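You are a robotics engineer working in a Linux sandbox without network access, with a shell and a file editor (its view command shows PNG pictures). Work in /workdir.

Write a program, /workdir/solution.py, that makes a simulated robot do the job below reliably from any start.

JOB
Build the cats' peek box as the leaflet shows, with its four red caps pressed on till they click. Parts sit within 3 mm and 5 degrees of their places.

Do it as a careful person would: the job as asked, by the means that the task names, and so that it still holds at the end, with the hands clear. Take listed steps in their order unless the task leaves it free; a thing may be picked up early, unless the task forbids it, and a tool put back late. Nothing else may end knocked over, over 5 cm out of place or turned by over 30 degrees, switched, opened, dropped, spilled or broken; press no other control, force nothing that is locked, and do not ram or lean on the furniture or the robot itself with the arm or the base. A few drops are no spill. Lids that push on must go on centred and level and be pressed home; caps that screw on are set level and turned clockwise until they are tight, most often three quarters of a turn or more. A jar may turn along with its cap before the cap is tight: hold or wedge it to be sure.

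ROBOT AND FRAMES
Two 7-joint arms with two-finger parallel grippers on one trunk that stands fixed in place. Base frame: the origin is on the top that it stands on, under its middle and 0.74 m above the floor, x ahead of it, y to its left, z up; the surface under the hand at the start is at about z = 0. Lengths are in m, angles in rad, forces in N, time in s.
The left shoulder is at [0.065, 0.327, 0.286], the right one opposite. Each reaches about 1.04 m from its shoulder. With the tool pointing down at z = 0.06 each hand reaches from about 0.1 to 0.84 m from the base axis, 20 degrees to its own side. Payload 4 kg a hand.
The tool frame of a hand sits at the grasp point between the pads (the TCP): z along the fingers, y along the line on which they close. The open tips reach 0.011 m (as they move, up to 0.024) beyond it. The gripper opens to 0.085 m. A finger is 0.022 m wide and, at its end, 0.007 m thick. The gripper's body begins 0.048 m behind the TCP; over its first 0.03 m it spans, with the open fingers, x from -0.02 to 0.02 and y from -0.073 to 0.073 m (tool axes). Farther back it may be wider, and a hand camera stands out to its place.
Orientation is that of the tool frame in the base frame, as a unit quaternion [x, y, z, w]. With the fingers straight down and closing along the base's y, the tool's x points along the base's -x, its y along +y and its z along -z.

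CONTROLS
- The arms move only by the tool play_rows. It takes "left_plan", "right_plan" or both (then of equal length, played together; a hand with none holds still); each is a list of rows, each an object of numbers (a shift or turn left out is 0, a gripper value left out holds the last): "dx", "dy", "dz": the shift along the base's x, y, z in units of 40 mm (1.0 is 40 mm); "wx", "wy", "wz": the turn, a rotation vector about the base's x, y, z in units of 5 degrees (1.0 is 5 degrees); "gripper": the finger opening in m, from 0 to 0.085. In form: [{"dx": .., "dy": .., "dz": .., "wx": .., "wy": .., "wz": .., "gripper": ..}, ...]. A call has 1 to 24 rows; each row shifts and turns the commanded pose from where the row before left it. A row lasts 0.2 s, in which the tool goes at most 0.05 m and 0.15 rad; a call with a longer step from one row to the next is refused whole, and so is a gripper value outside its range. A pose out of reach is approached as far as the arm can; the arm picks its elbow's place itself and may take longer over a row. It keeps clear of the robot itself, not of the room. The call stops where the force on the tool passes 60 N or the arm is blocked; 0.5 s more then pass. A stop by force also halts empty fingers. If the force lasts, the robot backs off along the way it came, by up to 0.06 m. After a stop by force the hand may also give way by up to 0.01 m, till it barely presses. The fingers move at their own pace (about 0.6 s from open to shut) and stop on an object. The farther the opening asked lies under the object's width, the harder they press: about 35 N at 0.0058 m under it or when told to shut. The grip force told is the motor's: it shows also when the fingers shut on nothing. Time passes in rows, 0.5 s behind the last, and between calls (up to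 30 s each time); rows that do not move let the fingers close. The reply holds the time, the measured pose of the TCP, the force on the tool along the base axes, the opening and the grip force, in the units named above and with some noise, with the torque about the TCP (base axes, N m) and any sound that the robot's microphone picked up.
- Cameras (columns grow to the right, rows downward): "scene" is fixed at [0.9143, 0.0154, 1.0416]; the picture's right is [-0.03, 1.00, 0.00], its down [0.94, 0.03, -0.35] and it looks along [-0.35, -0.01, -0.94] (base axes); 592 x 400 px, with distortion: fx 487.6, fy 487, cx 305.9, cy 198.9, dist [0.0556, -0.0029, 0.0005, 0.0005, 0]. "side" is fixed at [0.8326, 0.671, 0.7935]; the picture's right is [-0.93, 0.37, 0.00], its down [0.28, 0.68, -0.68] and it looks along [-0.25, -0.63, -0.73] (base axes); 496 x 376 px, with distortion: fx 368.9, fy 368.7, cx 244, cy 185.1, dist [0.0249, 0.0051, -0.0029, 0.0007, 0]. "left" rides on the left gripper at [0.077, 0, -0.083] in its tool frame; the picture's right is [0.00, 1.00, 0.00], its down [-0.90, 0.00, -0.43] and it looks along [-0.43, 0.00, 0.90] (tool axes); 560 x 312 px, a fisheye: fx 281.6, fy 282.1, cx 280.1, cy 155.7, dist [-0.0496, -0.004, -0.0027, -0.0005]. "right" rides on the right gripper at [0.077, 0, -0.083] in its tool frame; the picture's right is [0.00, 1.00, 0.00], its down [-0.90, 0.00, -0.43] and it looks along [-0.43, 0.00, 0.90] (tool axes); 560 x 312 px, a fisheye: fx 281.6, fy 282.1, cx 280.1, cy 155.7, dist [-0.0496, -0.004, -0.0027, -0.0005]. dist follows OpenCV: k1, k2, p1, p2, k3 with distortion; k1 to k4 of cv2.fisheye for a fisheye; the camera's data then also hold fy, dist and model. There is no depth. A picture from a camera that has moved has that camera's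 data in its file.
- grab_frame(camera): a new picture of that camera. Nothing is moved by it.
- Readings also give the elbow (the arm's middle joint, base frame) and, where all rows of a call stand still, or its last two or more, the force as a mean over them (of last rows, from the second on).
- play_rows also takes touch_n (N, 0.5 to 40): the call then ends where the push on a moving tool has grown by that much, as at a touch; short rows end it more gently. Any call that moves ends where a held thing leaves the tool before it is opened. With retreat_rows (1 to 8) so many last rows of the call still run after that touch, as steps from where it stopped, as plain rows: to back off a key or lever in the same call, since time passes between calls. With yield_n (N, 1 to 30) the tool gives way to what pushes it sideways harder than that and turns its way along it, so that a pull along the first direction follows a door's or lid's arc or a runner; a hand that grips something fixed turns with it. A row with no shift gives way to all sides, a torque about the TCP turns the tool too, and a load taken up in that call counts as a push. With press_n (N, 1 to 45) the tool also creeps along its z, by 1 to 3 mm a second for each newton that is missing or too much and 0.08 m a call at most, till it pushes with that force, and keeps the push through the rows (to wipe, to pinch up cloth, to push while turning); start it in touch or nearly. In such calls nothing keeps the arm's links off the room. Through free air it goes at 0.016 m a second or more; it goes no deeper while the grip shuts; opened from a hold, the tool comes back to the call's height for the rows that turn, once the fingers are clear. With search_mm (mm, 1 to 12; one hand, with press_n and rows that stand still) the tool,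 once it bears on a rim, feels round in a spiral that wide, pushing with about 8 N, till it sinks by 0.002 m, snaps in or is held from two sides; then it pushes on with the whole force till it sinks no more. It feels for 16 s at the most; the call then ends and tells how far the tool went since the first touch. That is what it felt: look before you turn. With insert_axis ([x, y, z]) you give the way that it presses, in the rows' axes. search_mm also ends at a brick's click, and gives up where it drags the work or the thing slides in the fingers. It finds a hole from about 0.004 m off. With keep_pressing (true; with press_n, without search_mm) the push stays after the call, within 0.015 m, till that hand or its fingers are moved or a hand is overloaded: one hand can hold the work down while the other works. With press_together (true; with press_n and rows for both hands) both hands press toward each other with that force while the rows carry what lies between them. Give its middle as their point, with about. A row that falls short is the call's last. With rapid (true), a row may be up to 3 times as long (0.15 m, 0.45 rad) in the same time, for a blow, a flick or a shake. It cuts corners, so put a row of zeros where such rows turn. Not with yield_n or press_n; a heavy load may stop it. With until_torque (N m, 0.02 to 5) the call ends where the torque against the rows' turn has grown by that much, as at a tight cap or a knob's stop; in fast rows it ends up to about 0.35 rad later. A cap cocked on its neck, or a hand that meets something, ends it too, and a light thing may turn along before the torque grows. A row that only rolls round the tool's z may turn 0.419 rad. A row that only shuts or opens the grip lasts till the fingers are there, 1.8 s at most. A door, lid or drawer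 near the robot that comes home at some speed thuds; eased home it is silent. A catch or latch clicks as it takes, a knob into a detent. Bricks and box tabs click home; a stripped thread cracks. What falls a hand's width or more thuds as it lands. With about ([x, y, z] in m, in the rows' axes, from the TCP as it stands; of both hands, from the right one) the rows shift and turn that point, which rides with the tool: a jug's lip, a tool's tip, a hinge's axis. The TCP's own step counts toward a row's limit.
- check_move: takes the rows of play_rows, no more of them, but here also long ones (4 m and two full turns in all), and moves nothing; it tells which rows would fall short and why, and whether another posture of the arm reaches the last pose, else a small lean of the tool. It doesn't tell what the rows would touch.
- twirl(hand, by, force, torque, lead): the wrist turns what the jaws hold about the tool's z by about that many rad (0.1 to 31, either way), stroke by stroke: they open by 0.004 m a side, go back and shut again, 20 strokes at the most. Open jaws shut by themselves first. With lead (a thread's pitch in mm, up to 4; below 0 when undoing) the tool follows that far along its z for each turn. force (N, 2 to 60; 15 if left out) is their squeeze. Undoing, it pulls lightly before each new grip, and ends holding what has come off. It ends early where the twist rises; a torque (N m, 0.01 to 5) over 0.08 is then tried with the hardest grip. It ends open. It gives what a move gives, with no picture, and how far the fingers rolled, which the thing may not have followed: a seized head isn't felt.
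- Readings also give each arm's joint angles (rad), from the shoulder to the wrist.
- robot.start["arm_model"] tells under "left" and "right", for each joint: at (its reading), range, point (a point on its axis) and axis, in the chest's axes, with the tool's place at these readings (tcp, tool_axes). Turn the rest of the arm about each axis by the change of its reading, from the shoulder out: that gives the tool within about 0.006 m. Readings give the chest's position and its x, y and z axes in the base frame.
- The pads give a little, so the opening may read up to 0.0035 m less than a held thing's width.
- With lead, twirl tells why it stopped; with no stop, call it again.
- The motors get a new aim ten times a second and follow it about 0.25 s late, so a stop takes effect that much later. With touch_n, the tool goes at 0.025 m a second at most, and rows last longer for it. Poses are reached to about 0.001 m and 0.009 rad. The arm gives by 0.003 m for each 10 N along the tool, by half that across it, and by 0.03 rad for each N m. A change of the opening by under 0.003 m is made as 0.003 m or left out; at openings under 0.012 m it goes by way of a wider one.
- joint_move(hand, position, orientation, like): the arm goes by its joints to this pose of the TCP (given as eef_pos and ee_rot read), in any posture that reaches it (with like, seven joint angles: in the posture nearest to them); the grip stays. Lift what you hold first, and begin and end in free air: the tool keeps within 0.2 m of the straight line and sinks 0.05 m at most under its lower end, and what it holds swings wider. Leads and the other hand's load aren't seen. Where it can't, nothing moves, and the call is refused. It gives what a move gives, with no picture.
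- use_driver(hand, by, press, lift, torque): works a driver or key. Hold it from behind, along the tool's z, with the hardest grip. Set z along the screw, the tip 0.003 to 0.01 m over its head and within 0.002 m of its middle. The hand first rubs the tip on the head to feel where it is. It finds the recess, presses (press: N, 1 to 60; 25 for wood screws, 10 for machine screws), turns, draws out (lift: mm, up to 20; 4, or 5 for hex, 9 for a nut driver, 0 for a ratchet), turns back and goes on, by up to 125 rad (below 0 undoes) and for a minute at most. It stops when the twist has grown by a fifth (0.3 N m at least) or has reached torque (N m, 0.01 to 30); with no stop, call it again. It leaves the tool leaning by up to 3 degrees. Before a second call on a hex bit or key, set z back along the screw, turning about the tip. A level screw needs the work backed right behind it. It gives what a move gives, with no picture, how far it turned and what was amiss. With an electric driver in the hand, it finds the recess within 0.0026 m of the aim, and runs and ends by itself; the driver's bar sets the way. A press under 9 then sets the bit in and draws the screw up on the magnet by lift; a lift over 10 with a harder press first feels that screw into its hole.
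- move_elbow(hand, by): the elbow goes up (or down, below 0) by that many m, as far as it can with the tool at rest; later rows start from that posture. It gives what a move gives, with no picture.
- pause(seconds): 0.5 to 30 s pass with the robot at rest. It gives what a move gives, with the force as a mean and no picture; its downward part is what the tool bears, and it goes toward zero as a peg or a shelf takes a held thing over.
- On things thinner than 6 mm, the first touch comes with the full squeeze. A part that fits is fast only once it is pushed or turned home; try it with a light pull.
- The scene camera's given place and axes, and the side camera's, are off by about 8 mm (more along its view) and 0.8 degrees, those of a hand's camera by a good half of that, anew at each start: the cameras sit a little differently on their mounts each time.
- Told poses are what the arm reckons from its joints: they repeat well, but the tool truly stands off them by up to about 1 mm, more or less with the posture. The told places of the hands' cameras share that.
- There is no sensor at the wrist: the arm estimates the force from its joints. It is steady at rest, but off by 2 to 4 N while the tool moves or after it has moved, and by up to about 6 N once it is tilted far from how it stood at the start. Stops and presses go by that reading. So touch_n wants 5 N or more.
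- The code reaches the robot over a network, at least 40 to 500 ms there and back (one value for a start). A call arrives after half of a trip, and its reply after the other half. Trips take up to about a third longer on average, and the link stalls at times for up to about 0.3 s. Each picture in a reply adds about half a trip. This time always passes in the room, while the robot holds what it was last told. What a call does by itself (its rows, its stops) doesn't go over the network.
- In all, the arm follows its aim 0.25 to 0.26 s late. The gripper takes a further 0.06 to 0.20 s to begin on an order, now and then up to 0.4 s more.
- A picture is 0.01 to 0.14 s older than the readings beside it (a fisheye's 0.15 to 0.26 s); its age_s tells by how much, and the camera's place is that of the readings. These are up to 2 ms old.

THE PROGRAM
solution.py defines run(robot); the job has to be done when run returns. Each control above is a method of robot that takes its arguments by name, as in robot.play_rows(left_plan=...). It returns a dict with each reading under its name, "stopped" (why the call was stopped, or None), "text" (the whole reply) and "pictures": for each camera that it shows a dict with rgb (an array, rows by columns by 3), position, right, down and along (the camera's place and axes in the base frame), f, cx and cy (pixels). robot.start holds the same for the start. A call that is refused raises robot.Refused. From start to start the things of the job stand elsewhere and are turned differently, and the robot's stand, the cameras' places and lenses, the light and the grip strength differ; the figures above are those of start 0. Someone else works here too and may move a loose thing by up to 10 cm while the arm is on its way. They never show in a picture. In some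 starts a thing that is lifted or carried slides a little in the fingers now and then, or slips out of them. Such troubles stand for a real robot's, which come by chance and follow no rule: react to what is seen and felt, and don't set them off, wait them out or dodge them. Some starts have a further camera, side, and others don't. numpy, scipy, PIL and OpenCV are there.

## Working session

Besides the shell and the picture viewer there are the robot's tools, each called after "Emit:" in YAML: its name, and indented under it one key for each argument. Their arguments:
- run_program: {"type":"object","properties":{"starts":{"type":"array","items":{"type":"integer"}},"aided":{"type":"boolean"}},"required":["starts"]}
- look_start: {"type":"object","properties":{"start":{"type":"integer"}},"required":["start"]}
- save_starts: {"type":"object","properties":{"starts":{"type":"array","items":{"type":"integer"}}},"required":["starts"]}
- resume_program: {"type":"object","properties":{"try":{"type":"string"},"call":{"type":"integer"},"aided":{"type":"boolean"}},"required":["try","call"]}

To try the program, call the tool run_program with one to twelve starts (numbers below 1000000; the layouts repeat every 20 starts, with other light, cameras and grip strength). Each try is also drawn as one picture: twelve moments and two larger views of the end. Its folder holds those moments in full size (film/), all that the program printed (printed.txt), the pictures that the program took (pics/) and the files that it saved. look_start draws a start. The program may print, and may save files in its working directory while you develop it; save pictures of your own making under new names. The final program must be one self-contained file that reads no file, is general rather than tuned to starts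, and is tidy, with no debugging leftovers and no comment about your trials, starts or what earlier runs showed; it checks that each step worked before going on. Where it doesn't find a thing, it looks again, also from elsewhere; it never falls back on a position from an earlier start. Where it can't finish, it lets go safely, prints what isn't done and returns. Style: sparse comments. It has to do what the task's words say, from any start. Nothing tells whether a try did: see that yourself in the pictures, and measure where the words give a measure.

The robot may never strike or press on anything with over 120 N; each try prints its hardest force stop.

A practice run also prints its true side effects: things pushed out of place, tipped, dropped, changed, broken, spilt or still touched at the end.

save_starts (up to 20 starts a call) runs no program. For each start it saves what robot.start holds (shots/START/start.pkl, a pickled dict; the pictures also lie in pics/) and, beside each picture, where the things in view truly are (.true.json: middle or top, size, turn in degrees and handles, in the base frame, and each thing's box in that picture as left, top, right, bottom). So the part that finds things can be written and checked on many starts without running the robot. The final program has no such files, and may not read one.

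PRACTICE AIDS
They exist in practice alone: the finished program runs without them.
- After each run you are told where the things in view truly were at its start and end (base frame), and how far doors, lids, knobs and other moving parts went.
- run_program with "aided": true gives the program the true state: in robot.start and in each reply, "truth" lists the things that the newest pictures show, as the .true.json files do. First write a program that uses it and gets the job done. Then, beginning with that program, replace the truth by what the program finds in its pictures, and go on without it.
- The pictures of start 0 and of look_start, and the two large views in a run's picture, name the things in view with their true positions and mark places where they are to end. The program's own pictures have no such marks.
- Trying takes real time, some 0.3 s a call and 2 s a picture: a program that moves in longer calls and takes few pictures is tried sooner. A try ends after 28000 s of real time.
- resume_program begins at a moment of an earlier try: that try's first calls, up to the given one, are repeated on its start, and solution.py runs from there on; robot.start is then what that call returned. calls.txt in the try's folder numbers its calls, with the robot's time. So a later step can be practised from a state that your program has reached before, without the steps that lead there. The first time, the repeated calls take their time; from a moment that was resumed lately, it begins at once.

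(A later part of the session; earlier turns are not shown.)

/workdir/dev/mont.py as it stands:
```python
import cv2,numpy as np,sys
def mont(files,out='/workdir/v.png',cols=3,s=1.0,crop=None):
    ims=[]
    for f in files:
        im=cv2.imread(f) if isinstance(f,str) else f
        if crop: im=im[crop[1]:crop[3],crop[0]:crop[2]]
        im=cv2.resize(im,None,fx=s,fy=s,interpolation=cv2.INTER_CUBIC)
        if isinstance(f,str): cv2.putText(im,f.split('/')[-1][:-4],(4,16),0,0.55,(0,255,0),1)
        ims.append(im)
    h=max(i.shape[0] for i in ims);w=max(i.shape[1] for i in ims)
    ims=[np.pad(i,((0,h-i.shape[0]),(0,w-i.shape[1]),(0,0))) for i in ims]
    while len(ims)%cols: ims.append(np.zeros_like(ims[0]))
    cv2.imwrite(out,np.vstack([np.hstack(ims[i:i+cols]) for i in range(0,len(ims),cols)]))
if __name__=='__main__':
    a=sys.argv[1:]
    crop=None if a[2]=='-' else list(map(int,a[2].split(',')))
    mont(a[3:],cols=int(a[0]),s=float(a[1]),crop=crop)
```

```bash
cd /workdir; ls -l --time-style=full-iso runs/*/printed.txt; cat runs/*_start2/printed.txt
```

```text
-rw-r--r-- 1 agent agent  1678 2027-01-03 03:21:11.124738860 +0000 runs/002_start0/printed.txt
-rw-r--r-- 1 agent agent   781 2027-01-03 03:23:32.850231577 +0000 runs/003_start0/printed.txt
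-rw-r--r-- 1 agent agent  2100 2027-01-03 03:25:10.511789894 +0000 runs/004_start1/printed.txt
-rw-r--r-- 1 agent agent 10878 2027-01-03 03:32:47.862263637 +0000 runs/005_start1/printed.txt
-rw-r--r-- 1 agent agent  3592 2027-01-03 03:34:47.508906105 +0000 runs/006_start2/printed.txt
-rw-r--r-- 1 agent agent  3521 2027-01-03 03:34:41.378286850 +0000 runs/006_start3/printed.txt
-rw-r--r-- 1 agent agent  3590 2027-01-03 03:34:37.743896664 +0000 runs/006_start4/printed.txt
-rw-r--r-- 1 agent agent  3590 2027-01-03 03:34:38.027223977 +0000 runs/006_start5/printed.txt
go 3.1 [ 0.5 -1.1  1. ] [ 2. -2.  0.] [1.3, 1.3, -0.1] -0.634 None
plain dz6 4.9 [0.  0.  0.5] [ 2. -2.  0.] [1.1, 2.8, 0.9] -0.63 None
plain dz6 6.1 [-0.4 -0.3  0.6] [ 2. -2.  0.] [2.9, 1.4, -1.6] -0.627 None
plain dz6 7.2 [-0.3 -0.2  0. ] [ 2. -2.  0.] [1.4, 1.5, -1.4] -0.621 None
plain dz6 8.4 [-0.3 -0.4  0.3] [ 0. -2.  0.] [1.9, 0.5, 0.4] -0.618 None
plain dx.3 9.6 [-0.5 -0.3  0.5] [ 2. -2.  0.] [2.2, 0.5, 0.4] -0.618 None
plain dx.3 10.7 [-0.8 -0.3  0.4] [ 2. -2.  0.] [2.1, 0.7, 0.5] -0.618 None
plain dx.3 11.8 [ 0.4 -0.3  0.4] [ 2. -2.  0.] [2.1, 0.1, -0.2] -0.618 None
plain wz3 13.1 [ 0.3 -0.2  0.3] [ 2. -2. -3.] [2.0, 0.2, -0.1] -0.618 None
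plain wz3 14.2 [ 0.3 -0.2  0.4] [ 2. -2.  2.] [0.7, 1.6, -0.6] -0.62 None
plain wz3 15.3 [ 0.3 -0.2  0.3] [ 2. -2. -1.] [0.9, 1.6, -0.6] -0.62 None
plain slow 18.8 [ 0.1 -0.7  0.4] [ 2. -2. -1.] [2.8, 2.2, -0.4] -0.637 None
yield dz6 19.9 [-0.1 -0.8  0.1] [ 0. -2. -1.] [0.5, 1.4, -1.1] -0.634 None
yield dz6 21.1 [-0.1 -0.4  0.4] [ 0. -2. -1.] [0.5, 4.5, 0.3] -0.628 None
yield dz6 22.2 [ 0.1 -0.1  0.1] [ 2. -2. -1.] [2.0, 4.1, 0.3] -0.625 None
yield dz6 23.3 [-0.3 -1.2  0.3] [ 0. -2. -1.] [0.9, 1.4, -0.4] -0.621 None
yield dx.3 24.4 [-0.2 -0.4  0.3] [ 2. -2. -1.] [-0.1, 3.5, -0.9] -0.621 None
yield dx.3 25.6 [-0.5 -0.3  0.4] [ 2. -2. -1.] [-0.1, 3.5, -0.7] -0.621 None
yield dx.3 26.7 [-0.  -0.8  0.5] [ 2. -2. -1.] [-1.2, 3.1, -1.2] -0.621 None
yield wz3 27.8 [-0.1 -0.8  0.4] [ 2. -2. -4.] [-1.3, 3.2, -1.2] -0.621 None
yield wz3 29.0 [-0.1 -0.8  0.6] [ 2. -2.  3.] [1.2, 2.9, -0.1] -0.623 None
yield wz3 30.1 [-0.1 -0.8  0.3] [ 2. -2. -0.] [1.1, 2.8, 0.1] -0.623 None
yield slow 33.4 [-0.  -0.5  0.2] [ 2. -2. -0.] [1.3, 1.3, -1.0] -0.641 None
touch dz6 34.6 [-0.  -0.2  0.4] [ 2. -2. -0.] [0.9, 2.3, 1.1] -0.635 None
touch dz6 35.8 [-0.3 -0.8 -0.3] [ 0. -2. -0.] [2.3, 2.8, -0.8] -0.632 None
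touch dz6 36.9 [-0.3 -0.4  0.1] [ 2. -2. -0.] [1.3, 1.6, -0.3] -0.628 None
touch dz6 38.2 [-0.  -0.2  0. ] [ 0. -2. -0.] [1.1, 2.3, 0.2] -0.623 None
touch dx.3 39.3 [-0.2 -0.1  0.2] [ 2. -2. -0.] [0.9, 2.4, 0.3] -0.623 None
touch dx.3 40.4 [-0.5 -0.1  0.2] [ 2. -2. -0.] [1.0, 2.3, 0.3] -0.623 None
touch dx.3 41.5 [-0.1 -1.   0.3] [ 2. -2. -0.] [2.0, 2.7, 1.0] -0.623 None
touch wz3 42.6 [-0.2 -1.   0.2] [ 2. -2. -3.] [2.2, 2.8, 1.0] -0.623 None
touch wz3 43.8 [-0.1 -1.   0.3] [ 2. -2.  2.] [2.4, 2.9, 2.0] -0.627 None
touch wz3 44.9 [-0.2 -1.   0.2] [ 2. -2. -1.] [2.5, 2.9, 1.8] -0.627 None
touch slow 48.2 [-0.2 -0.6  0.4] [ 0. -2. -1.] [-0.1, 2.6, -1.2] -0.644 None
jog 49.6 [-0.  -0.8  0.5] [ 2. -2.  1.] [0.7, 2.7, -0.4] -0.646 None
jog 50.9 [-0.1 -0.6  0.1] [ 2. -2. -1.] [1.6, 1.7, -0.4] -0.644 None
jog 52.3 [-0.9 -0.5  0.1] [ 2.1 -4.  -1. ] [-0.2, 2.7, 0.2] -0.644 None
jog2 53.6 [-0.1 -0.2 -0.1] [ 2. -2.  1.] [0.7, 3.2, -1.1] -0.646 None
jog2 55.0 [-0.2 -0.3  0.2] [ 2. -2.  1.] [2.4, 1.7, -0.2] -0.646 None
jog2 56.3 [-0.5 -0.7  0.9] [ 2. -2.  1.] [1.6, 2.4, 1.0] -0.646 None
joint 57.4 [-0.4  0.3 -0.1] [ 2.  -2.  -1.6] [1.0, 2.4, 0.5] -0.646 None
joint 58.5 [ 0.5 -0.1  0. ] [ 2.  -2.  -4.2] [2.0, 1.7, -0.2] -0.646 None
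joint 59.6 [ 0.2 -0.1 -0.2] [ 2.  -2.   1.1] [2.5, 0.6, -0.4] -0.648 None
dz4 60.8 [0.2 0.  0.1] [ 2.  -2.   1.1] [0.7, 2.0, 0.1] -0.646 None
dz4 61.9 [0.3 0.3 0. ] [ 2.  -2.   1.1] [1.0, 2.6, -0.1] -0.642 None
dz4 63.0 [-0.  0.  0.] [2.  0.  1.1] [3.1, 1.6, -0.5] -0.639 None
press 64.4 [ 0.2  0.2 -3.7] [2.  0.  1.1] [0.9, 2.0, 0.5] -0.637 None
press 65.7 [ 0.3  0.1 -5.5] [ 2.  -2.   1.1] [1.3, 1.4, 0.6] -0.635 None
press 67.0 [ 0.5  0.  -7.1] [ 2.  -2.   1.1] [0.8, 0.8, 0.8] -0.635 None
```

```bash
cd /workdir
cat > dev/base.py <<'E'
import math, json, pickle
import numpy as np, cv2
from scipy.spatial.transform import Rotation as Rot
LOG = open('log.txt', 'w')
def log(*a): print(*a, file=LOG, flush=True)
DOWN = np.array([[-1., 0, 0], [0, 1, 0], [0, 0, -1]])
def rz(a): return Rot.from_euler('z', a, degrees=True).as_matrix()
def ry(a): return Rot.from_euler('y', a, degrees=True).as_matrix()
def rx(a): return Rot.from_euler('x', a, degrees=True).as_matrix()
class X:
    def __init__(s, robot):
        s.r = robot; s.last = dict(robot.start); s.n = 0
        s.cmd = {h: s.pose(h) for h in ('left', 'right')}
    def pose(s, h):
        return np.array(s.last[h + '_eef_pos']), Rot.from_quat(s.last[h + '_ee_rot']).as_matrix()
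    def play(s, **k):
        r = s.r.play_rows(**k); s.last.update(r)
        return r
    def show(s, h, tag):
        p, R = s.pose(h); r = s.last
        extra = [l for l in r['text'].split('\n') if not l.startswith(('left', 'right', 'chest', 'clock'))]
        log(tag, r['clock'], np.round(p*1000,1), np.round(Rot.from_matrix(R@s.cmd[h][1].T).as_rotvec()*1000), r[h+'_contact_force'], r[h+'_grip_width'], r[h+'_grip_force'], [e[:200].replace('(left hand): the force on the tool changed by as much as was asked; the commanded pose now lies on the row\'s line, as far along as the tool got','touch').replace('(right hand): the force on the tool changed by as much as was asked; the commanded pose now lies on the row\'s line, as far along as the tool got','touch') for e in extra])
    def go(s, h, p, R=None, grip=None, step=0.04, **k):
        p0, R0 = s.cmd[h]
        if R is None: R = R0
        d = np.array(p) - p0; w = Rot.from_matrix(R @ R0.T).as_rotvec()
        n = max(1, math.ceil(np.linalg.norm(d) / step), math.ceil(np.linalg.norm(w) / 0.14))
        row = dict(zip(('dx', 'dy', 'dz', 'wx', 'wy', 'wz'), map(float, list(d / n / 0.04) + list(np.degrees(w) / n / 5))))
        if grip is not None: row['gripper'] = grip
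        while n > 0:
            r = s.play(**{h + '_plan': [row] * min(n, 24)}, **k); n -= 24
            if r['stopped']: break
        s.cmd[h] = (np.array(p, float), R)
        if r['stopped']:
            u = d / np.linalg.norm(d); s.cmd[h] = (p0 + u * ((s.pose(h)[0] - p0) @ u), R)
        return r
    def grip(s, h, g):
        s.play(**{h + '_plan': [{'gripper': g}]})
    def snap(s, cam, name):
        r = s.r.grab_frame(camera=cam); s.last['truth'] = r.get('truth')
        p = r['pictures'][cam]
        cv2.imwrite(name + '.png', p['rgb'][:, :, ::-1])
        r['last'] = {k: v for k, v in s.last.items() if k != 'pictures'}
        pickle.dump(r, open(name + '.pkl', 'wb'))
        return r
    def look(s, h, campos, R, name):
        s.go(h, np.array(campos) - R @ np.array([0.077, 0, -0.083]), R)
        return s.snap(h, name)
    def truth(s, n):
        log('  truth', [(t['centre'], t['yaw'], t['tilt']) for t in s.last['truth'] if n in t['name']])
E
cat > dev/e1.py <<'E'
def run(robot):
    x = X(robot)
    h='left'; R=rz(90)@DOWN
    x.go('right',[0.45,-0.2,0.2],rz(-90)@DOWN)
    def pick(px,py,top,name):
        x.go(h,[px,py,0.16],R,grip=0.025)
        x.go(h,[px,py,top+0.006],step=0.02); x.show(h,'pre')
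        x.snap(h,name+'_pre')
        x.grip(h,0.0); x.show(h,'closed')
        x.go(h,[px,py,0.16],step=0.02); x.show(h,'lifted')
        x.snap(h,name+'_held')
    def scan(c,offs,zc,zend,Rr):
        for ox,oy,oa in offs:
            x.go(h,[c[0]+ox/1000,c[1]+oy/1000,zc],rz(oa)@Rr); x.show(h,f'  above {ox} {oy} {oa}')
            x.go(h,[c[0]+ox/1000,c[1]+oy/1000,zend],step=0.002,touch_n=6); x.show(h,'  down')
            if offs[-1]!=(ox,oy,oa): x.go(h,[c[0]+ox/1000,c[1]+oy/1000,zc])
    pick(0.655,0.355,0.071,'ld')
    x.go(h,[0.5,0.08,0.16]); x.go(h,[0.5,0.08,0.097]); x.snap(h,'ld_above')
    scan([0.5,0.08],[(o,0,0) for o in (-2,-1.5,-1,-0.5,0.5,1,1.5,2)]+[(0,o,0) for o in (-2,-1,1,2)]+[(0,0,0.6),(0,0,0)],0.097,0.08,R)
    x.snap(h,'ld_in'); x.truth('long div'); x.truth('floor')
    x.grip(h,0.025); x.go(h,[0.5,0.08,0.16]); x.snap(h,'ld_done'); x.truth('long div'); x.truth('floor')
    pick(0.605,0.355,0.071,'sd')
    R2=rz(179.99)@DOWN
    x.go(h,[0.5,0.08,0.17],R2); x.snap(h,'sd_above')
    scan([0.5,0.08],[(o,0,0) for o in (-2,-1,1,2)]+[(0,o,0) for o in (-2,-1,1,2)]+[(0,0,0)],0.155,0.135,R2)
    x.go(h,[0.5,0.08,0.08],step=0.004,touch_n=8); x.show(h,'down')
    x.snap(h,'sd_in'); x.truth('div'); x.truth('floor')
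    x.grip(h,0.025); x.go(h,[0.5,0.08,0.19]); x.snap(h,'sd_done'); x.truth('div'); x.truth('floor')
    x.go(h,[0.5,0.4,0.2],R)
    h='right'
    for k,(py,yaw) in enumerate(((-0.107,0),(-0.173,180))):
        c=[[0.567,-0.017],[0.433,0.177]][k] if k==0 else [0.433,-0.017]
        R0=rz(-90*0)@DOWN
        x.go(h,[0.635,py,0.16],R0,grip=0.045)
        x.go(h,[0.635,py,0.075],step=0.02); x.show(h,'pre'); x.snap(h,f'p{k}_pre')
        x.grip(h,0.0); x.show(h,'closed')
        x.go(h,[0.635,py,0.17],step=0.02); x.snap(h,f'p{k}_held')
        R1=rz(-90)@R0
        x.go(h,[c[0],c[1],0.17],R1); x.go(h,[c[0],c[1],0.094]); x.snap(h,f'p{k}_above')
        scan(c,([(o,0,0) for o in (-2.5,-1.5,-1,1,1.5,2.5)]+[(0,o,0) for o in (-2,-1,1,2)]+[(0,0,4)] if k==0 else [])+[(0,0,0)],0.094,0.07,R1)
        x.grip(h,0.045); x.go(h,[c[0],c[1],0.17]); x.snap(h,f'p{k}_done'); x.truth('post'); x.truth('floor')
E
cat dev/base.py dev/e1.py > solution.py
```

```text
(no output)
```

Emit:
run_program:
  starts: [2]
  aided: true

```text
start 2: the program ran to its end; ended at 254 s after 156 calls; force stops 0; side effects: none; picture: runs/007_start2/film.png
truly, at the start (base frame, m): corner post middle [0.635, -0.305, 0.053], turned -180.0 degrees; corner post middle [0.635, -0.239, 0.053], turned 90.0 degrees; corner post middle [0.635, -0.173, 0.053], turned 0.0 degrees; corner post middle [0.635, -0.107, 0.053], turned -180.0 degrees; long wall middle [0.455, 0.355, 0.038], turned 90.0 degrees; short wall middle [0.555, 0.355, 0.039], turned 90.0 degrees; long wall middle [0.405, 0.355, 0.038], turned 90.0 degrees; short wall middle [0.505, 0.355, 0.039], turned 90.0 degrees; long divider middle [0.655, 0.355, 0.04], turned 90.0 degrees; short divider middle [0.605, 0.355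, 0.041], turned 90.0 degrees; peek box lid middle [0.465, -0.205, 0.033], turned 90.0 degrees; post cap middle [0.711, -0.124, 0.015], turned -93.0 degrees; post cap middle [0.648, 0.05, 0.02], turned 90.0 degrees; post cap middle [0.648, 0.11, 0.02], turned 90.0 degrees; post cap middle [0.712, 0.343, 0.014], turned 132.0 degrees; peek box floor middle [0.5, 0.08, 0.018], turned 90.0 degrees
truly, at the end (base frame, m): corner post middle [0.635, -0.305, 0.053], turned -180.0 degrees; corner post middle [0.635, -0.239, 0.053], turned 90.0 degrees; corner post middle [0.433, -0.017, 0.057], turned -90.0 degrees; corner post middle [0.566, -0.017, 0.057], turned 91.0 degrees; long wall middle [0.455, 0.355, 0.038], turned 90.0 degrees; short wall middle [0.555, 0.355, 0.039], turned 90.0 degrees; long wall middle [0.405, 0.355, 0.038], turned 90.0 degrees; short wall middle [0.505, 0.355, 0.039], turned 90.0 degrees; long divider middle [0.5, 0.081, 0.052], turned 90.0 degrees; short divider middle [0.605, 0.355, 0.041], turned 90.0 degrees; peek box lid middle [0.465, -0.205, 0.033], turned 90.0 degrees; post cap middle [0.711, -0.124, 0.015], turned -93.0 degrees; post cap middle [0.648, 0.05, 0.02], turned 90.0 degrees; post cap middle [0.648, 0.11, 0.02], turned 90.0 degrees; post cap middle [0.713, 0.343, 0.014], turned 132.0 degrees; peek box floor middle [0.5, 0.08, 0.018], turned 90.0 degrees
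```

```bash
cd /workdir; d=$(ls -d runs/* | tail -1); echo $d; grep -v above $d/log.txt | cut -c1-230
```

```text
runs/007_start2
pre 8.6 [656.1 355.9  77.3] [ 1.  4. -1.] [0.7, -0.2, 0.7] 0.0248 0.1 []
closed 10.7 [655.8 355.8  77.7] [ 1.  4. -1.] [0.2, -0.2, 0.1] 0.0047 36.4 []
lifted 12.8 [655.5 355.9 160.3] [ 1.  4. -1.] [0.4, -0.8, -0.3] 0.0047 36.9 []
  down 21.0 [498.5  80.1  93.5] [ 1.  4. -1.] [-0.1, 0.9, -1.1] 0.0047 36.6 ['stopped in row 5 touch']
  down 25.1 [499.2  80.   93.4] [ 1.  4. -1.] [0.8, 0.9, -0.4] 0.0047 37.1 ['stopped in row 5 touch']
  down 29.7 [500.1  80.2  89.6] [3. 3. 0.] [0.0, 0.7, 0.7] 0.0047 36.4 ['stopped in row 7 touch']
  down 34.3 [500.5  80.4  89.3] [ 3.  3. -1.] [0.8, 0.3, -0.4] 0.0047 36.7 ['stopped in row 7 touch']
  down 39.0 [500.8  80.1  89.4] [1. 4. 0.] [0.3, 0.4, 0.1] 0.0047 36.8 ['stopped in row 7 touch']
  down 43.2 [501.3  80.5  92.5] [ 1.  4. -1.] [0.3, 0.1, 0.4] 0.0047 36.4 ['stopped in row 5 touch']
  down 47.5 [501.8  80.3  93.1] [ 1.  4. -1.] [0.0, -0.1, 0.8] 0.0047 36.7 ['stopped in row 5 touch']
  down 51.7 [502.1  80.3  93.3] [ 1.  4. -1.] [-1.0, 0.3, -0.1] 0.0047 36.9 ['stopped in row 5 touch']
  down 56.2 [500.9  78.7  93. ] [ 0.  3. -1.] [-0.3, 1.2, 0.0] 0.0047 36.5 ['stopped in row 5 touch']
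  down 60.7 [500.8  79.7  89.6] [ 1.  4. -1.] [-0.6, 1.2, 1.4] 0.0047 36.4 ['stopped in row 7 touch']
  down 65.4 [500.7  80.9  89.5] [ 1.  4. -1.] [0.3, 0.8, 1.0] 0.0047 36.8 ['stopped in row 7 touch']
  down 70.0 [500.6  80.8  90. ] [3. 3. 0.] [-0.1, 0.1, -0.8] 0.0047 37.2 ['stopped in row 7 touch']
  down 74.6 [500.5  80.4  89.2] [ 1.  1. -3.] [0.5, 1.1, 0.2] 0.0047 36.6 ['stopped in row 7 touch']
  down 79.3 [500.4  79.9  89.1] [0. 3. 0.] [0.5, 1.5, 0.7] 0.0047 36.8 ['stopped in row 7 touch']
  truth [([0.5, 0.08, 0.052], 90.0, 0)]
  truth [([0.5, 0.08, 0.018], 90.0, 0)]
  truth [([0.5, 0.08, 0.052], 90.0, 0)]
  truth [([0.5, 0.08, 0.018], 90.0, 0)]
pre 89.1 [605.3 356.   77.4] [0. 3. 0.] [-0.2, -0.5, 0.4] 0.0248 0.0 []
closed 91.2 [605.3 355.9  77.4] [0. 3. 0.] [0.0, -0.5, 0.5] 0.0047 36.5 []
lifted 93.0 [605.4 356.1 145.9] [0. 0. 0.] [0.0, -0.4, -0.2] 0.0 31.4 ['stopped in row 5 (left hand): the held thing left the tool; the commanded pose is now the measured one']
  down 101.6 [498.8  81.7 134.7] [0. 2. 2.] [0.1, 1.0, 0.4] 0.0 31.4 []
  down 106.9 [500.   81.  134.7] [0. 2. 2.] [-0.9, 0.2, 0.3] 0.0 31.2 []
  down 112.2 [502.1  80.8 134.5] [0. 2. 2.] [-0.7, 0.5, 0.8] 0.0 31.1 []
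  down 117.3 [502.8  81.  134.6] [0. 2. 2.] [0.0, 0.4, -1.1] 0.0 31.3 []
  down 122.6 [501.3  79.4 134.4] [0. 2. 2.] [0.0, 0.4, -0.7] 0.0 31.3 []
  down 127.8 [501.1  80.1 134.6] [0. 2. 2.] [-0.4, 0.1, 0.6] 0.0 31.1 []
  down 133.1 [500.8  81.9 134.7] [0. 2. 2.] [0.6, 0.5, -0.5] 0.0 31.2 []
  down 138.2 [500.7  83.2 134.2] [0. 2. 2.] [-0.6, 0.6, -0.3] 0.0 31.1 []
  down 143.4 [501.1  81.6 134.8] [0. 2. 2.] [1.6, 0.0, 0.7] 0.0 30.8 []
down 146.4 [501.6  80.7 106.1] [0. 2. 2.] [0.5, -0.1, 1.2] 0.0 31.3 ['stopped in row 10 touch']
  truth [([0.5, 0.08, 0.052], 90.0, 0), ([0.605, 0.355, 0.041], 90.0, 0)]
  truth [([0.5, 0.08, 0.018], 90.0, 0)]
  truth [([0.5, 0.081, 0.052], 90.0, 0), ([0.605, 0.355, 0.041], 90.0, 0)]
  truth [([0.5, 0.08, 0.018], 90.0, 0)]
pre 159.5 [ 635.  -107.3   74.6] [-2.  4. -2.] [1.8, 0.4, 0.0] 0.0453 0.0 []
closed 161.7 [ 634.8 -107.2   75.1] [ 0.  4. -2.] [1.7, 0.7, 0.7] 0.026 38.4 []
  down 172.8 [563.7 -17.4  90. ] [-1.  4.  3.] [3.7, 3.7, 2.4] 0.026 39.0 ['stopped in row 5 touch']
  down 177.1 [565.  -17.2  90. ] [-1.  1.  3.] [2.4, 2.5, 0.5] 0.026 39.0 ['stopped in row 5 touch']
  down 181.3 [565.  -17.2  89.9] [-1.  1.  3.] [1.4, 2.2, 1.2] 0.026 38.9 ['stopped in row 5 touch']
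  down 186.8 [567.4 -16.8  79. ] [-0.  3.  3.] [1.5, 2.6, 1.1] 0.026 38.4 ['stopped in row 11 touch']
  down 192.2 [567.7 -16.5  79.1] [-0.  3.  3.] [2.5, 0.4, 1.8] 0.026 38.8 ['stopped in row 10 touch']
  down 197.4 [567.8 -16.8  79.1] [-0.  3.  3.] [0.1, 0.7, 1.0] 0.026 38.7 ['stopped in row 10 touch']
  down 201.8 [566.2 -19.1  89.9] [-1.  4.  3.] [1.5, 2.0, 0.0] 0.026 39.2 ['stopped in row 5 touch']
  down 206.0 [566.9 -18.2  89.9] [-1.  1.  3.] [0.4, 2.8, 1.4] 0.026 38.9 ['stopped in row 4 touch']
  down 211.3 [567.1 -16.3  79.2] [-3. -0.  3.] [2.2, 2.2, 0.0] 0.026 38.8 ['stopped in row 11 touch']
  down 216.6 [566.7 -16.   79.1] [-7. -1.  1.] [3.5, 1.2, 1.6] 0.026 38.9 ['stopped in row 10 touch']
  down 220.9 [566.8 -17.1  88.6] [-2.  4. -2.] [1.4, 3.7, 0.6] 0.026 39.0 ['stopped in row 6 touch']
  down 226.3 [566.7 -17.1  78.9] [-0.  3.  3.] [1.8, 3.6, 0.2] 0.026 39.3 ['stopped in row 11 touch']
  truth [([0.635, -0.305, 0.053], -180.0, 0), ([0.635, -0.239, 0.053], 90.0, 0), ([0.635, -0.173, 0.053], 0.0, 0), ([0.566, -0.017, 0.057], 91.0, 0), ([0.711, -0.124, 0.015], -93.0, 32), ([0.648, 0.05, 0.02], 90.0, 0), ([0.648, 0.
  truth []
pre 235.4 [ 634.9 -172.4   74.8] [-2.  2.  0.] [4.3, 2.4, 1.0] 0.045 0.1 []
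closed 237.5 [ 634.8 -172.7   75.9] [-2.  0.  0.] [4.5, 2.7, 0.6] 0.026 39.4 []
  down 249.6 [433.1 -16.6  79.7] [-1.  1. -3.] [0.8, 3.1, 0.8] 0.026 38.6 ['stopped in row 10 touch']
  truth [([0.635, -0.305, 0.053], -180.0, 0), ([0.635, -0.239, 0.053], 90.0, 0), ([0.433, -0.017, 0.057], -90.0, 0), ([0.566, -0.017, 0.057], 91.0, 0), ([0.711, -0.124, 0.015], -93.0, 32), ([0.648, 0.05, 0.02], 90.0, 0), ([0.648, 
  truth [([0.5, 0.08, 0.018], 90.0, 0)]
```

```bash
cd /workdir
cd runs/007_start2;  python3 ../../dev/mont.py 4 1.25 120,0,440,312 ld_{pre,held,above,in,done}.png sd_{pre,held,done}.png p0_{pre,held,above,done}.png p1_{pre,held,above,done}.png
```

```text
(no output)
```

View /workdir/v.png

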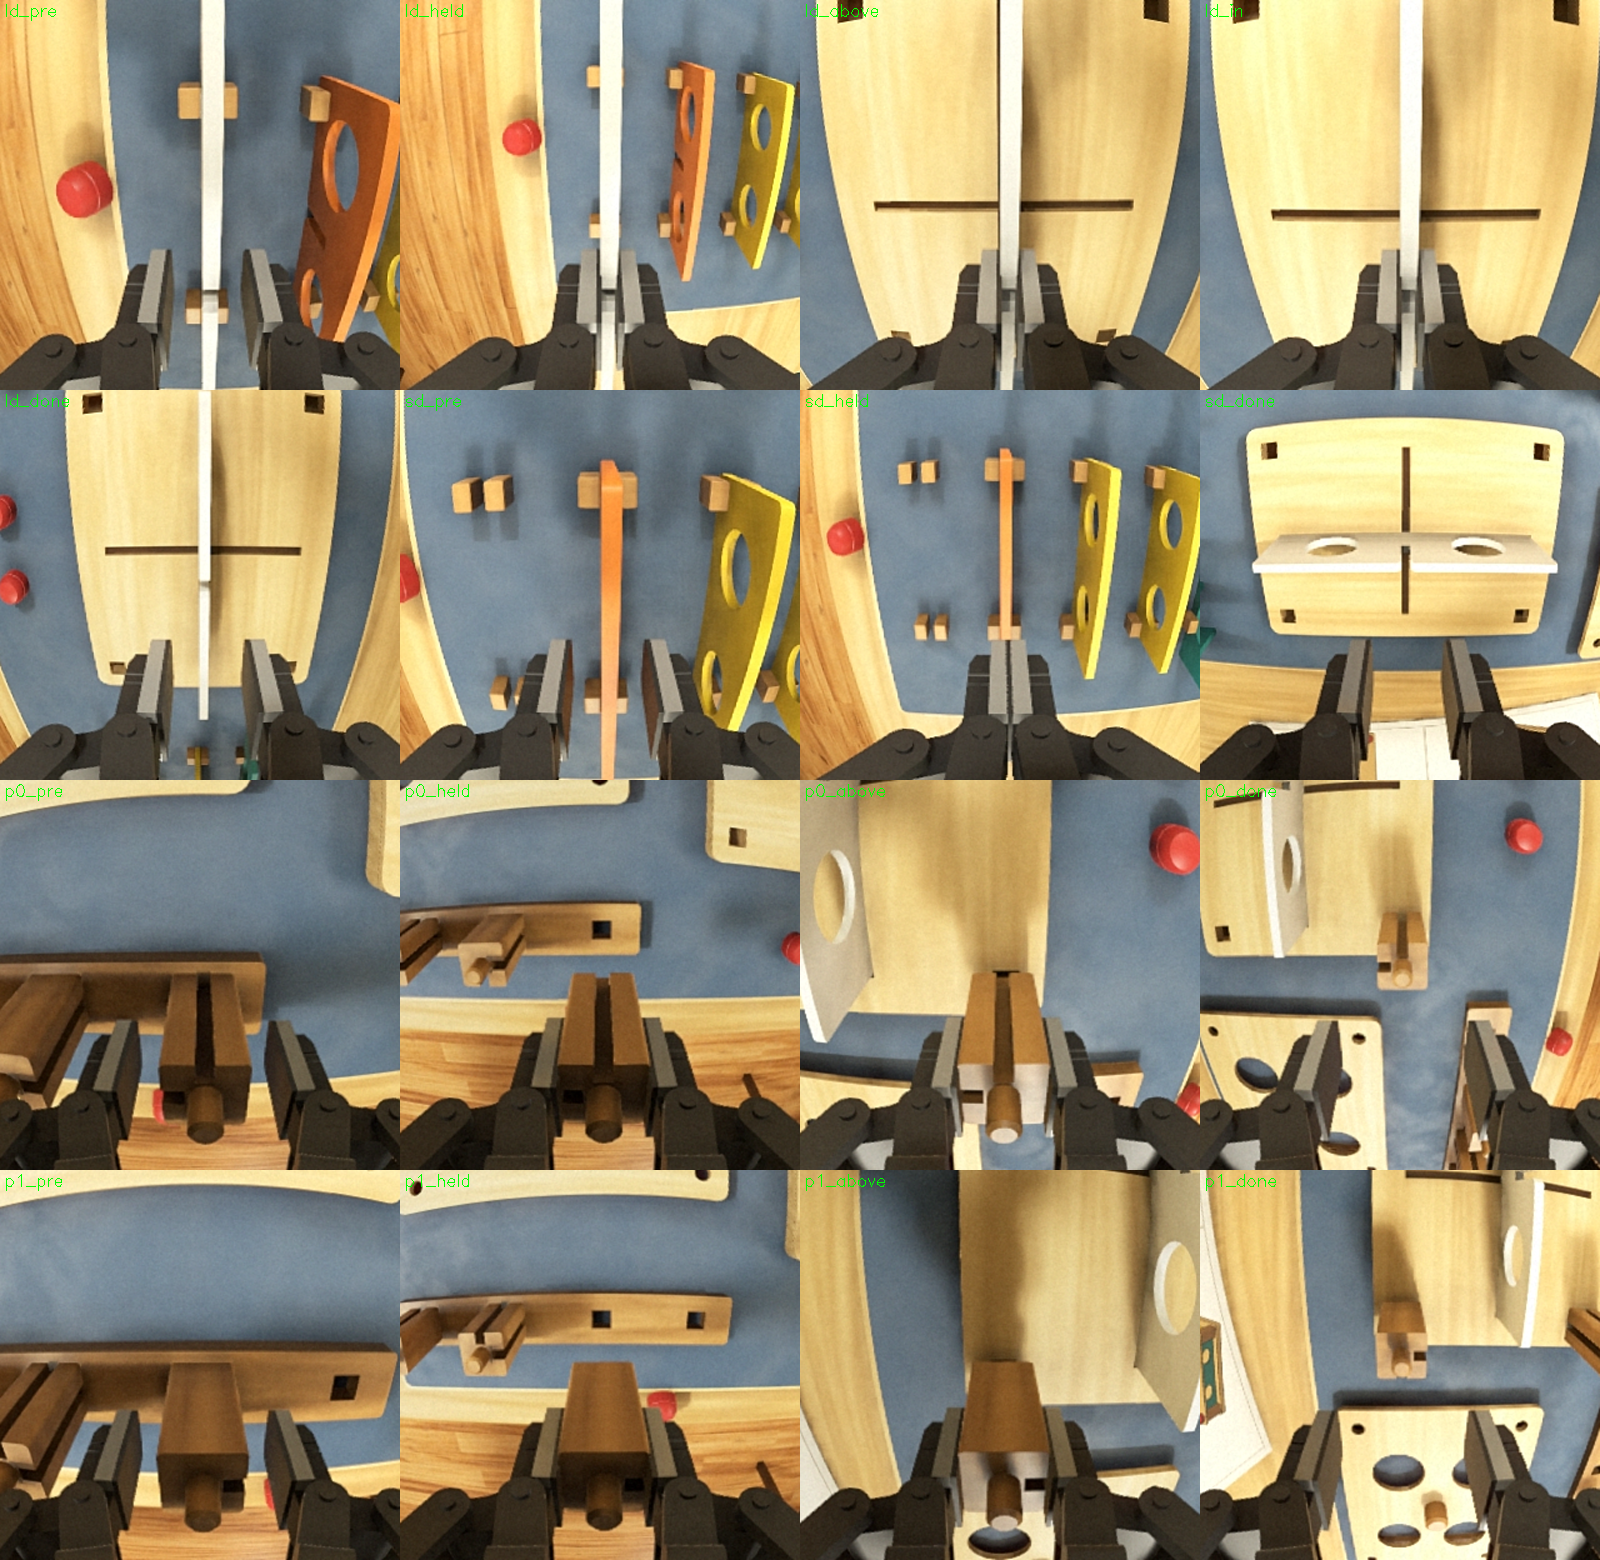

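```bash
cd /workdir; cat > dev/e1.py <<'E'
def run(robot):
    x = X(robot)
    T=robot.start['truth']
    h='left'; R=rz(90)@DOWN
    def near(name,p):
        c=[t for t in x.last['truth'] if t['name']==name]
        return min(c,key=lambda t:np.linalg.norm(np.array(t['centre'])-p)) if c else None
    def rel(tag,h,name):
        p,Rr=x.pose(h); t=near(name,p)
        if t: log(tag,name,x.last['clock'],np.round((np.array(t['centre'])-p)*1000),t['yaw'],t['tilt'],t['foot_top_z'],x.last[h+'_grip_width'],x.last[h+'_grip_force'],(x.last['stopped'] or '')[:70], [l for l in x.last['text'].split('\n') if 'sound' in l])
    def carry(h,t,R,zg,g,dy):
        px,py,_=t['centre']; n=t['name']
        x.go(h,[px,py,0.17],R,grip=g)
        t2=near(n,t['centre'])
        if t2['centre']!=t['centre']: log('MOVED',t,t2); return
        x.go(h,[px,py,zg],step=0.03); x.grip(h,0.0); rel('  grip',h,n)
        for tag,p,st in (('lift',[px,py,0.17],0.02),('over',[0.5,py+dy,0.17],0.03),('back',[px,py,0.17],0.03),('down',[px,py,zg+0.02],0.03)):
            r=x.go(h,p,step=st); rel('  '+tag,h,n)
            if r['stopped']:
                x.cmd[h]=x.pose(h); x.last.update(robot.pause(seconds=1)); rel('DROP',h,n); log(x.last['truth'] and near(n,x.pose(h)[0])); x.snap(h,f'drop{int(x.last["clock"])}'); x.go(h,[*x.pose(h)[0][:2],0.17],grip=g); return
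        x.go(h,[px,py,zg-0.002],step=0.004,touch_n=6); x.grip(h,g); x.go(h,[px,py,0.17])
    x.go('right',[0.45,-0.3,0.25])
    for t in sorted([t for t in T if 'wall' in t['name'] or 'divider' in t['name']],key=lambda t:-t['centre'][0]):
        carry(h,t,R,t['foot_top_z'][1]+0.006,0.025,-0.27)
    x.go(h,[0.45,0.45,0.25])
    h='right'
    for t in T:
        if t['name']=='corner post' and t['tilt']==0 and t['foot_top_z'][0]==0.011:
            carry(h,t,rz(-90)@DOWN,0.075,0.045,0.1)
    log('END',[(t['name'],t['centre']) for t in x.last['truth'] if not any(np.linalg.norm(np.array(t['centre'])-u['centre'])<0.005 for u in T)])
E
cat dev/base.py dev/e1.py > solution.py
```

```text
(no output)
```

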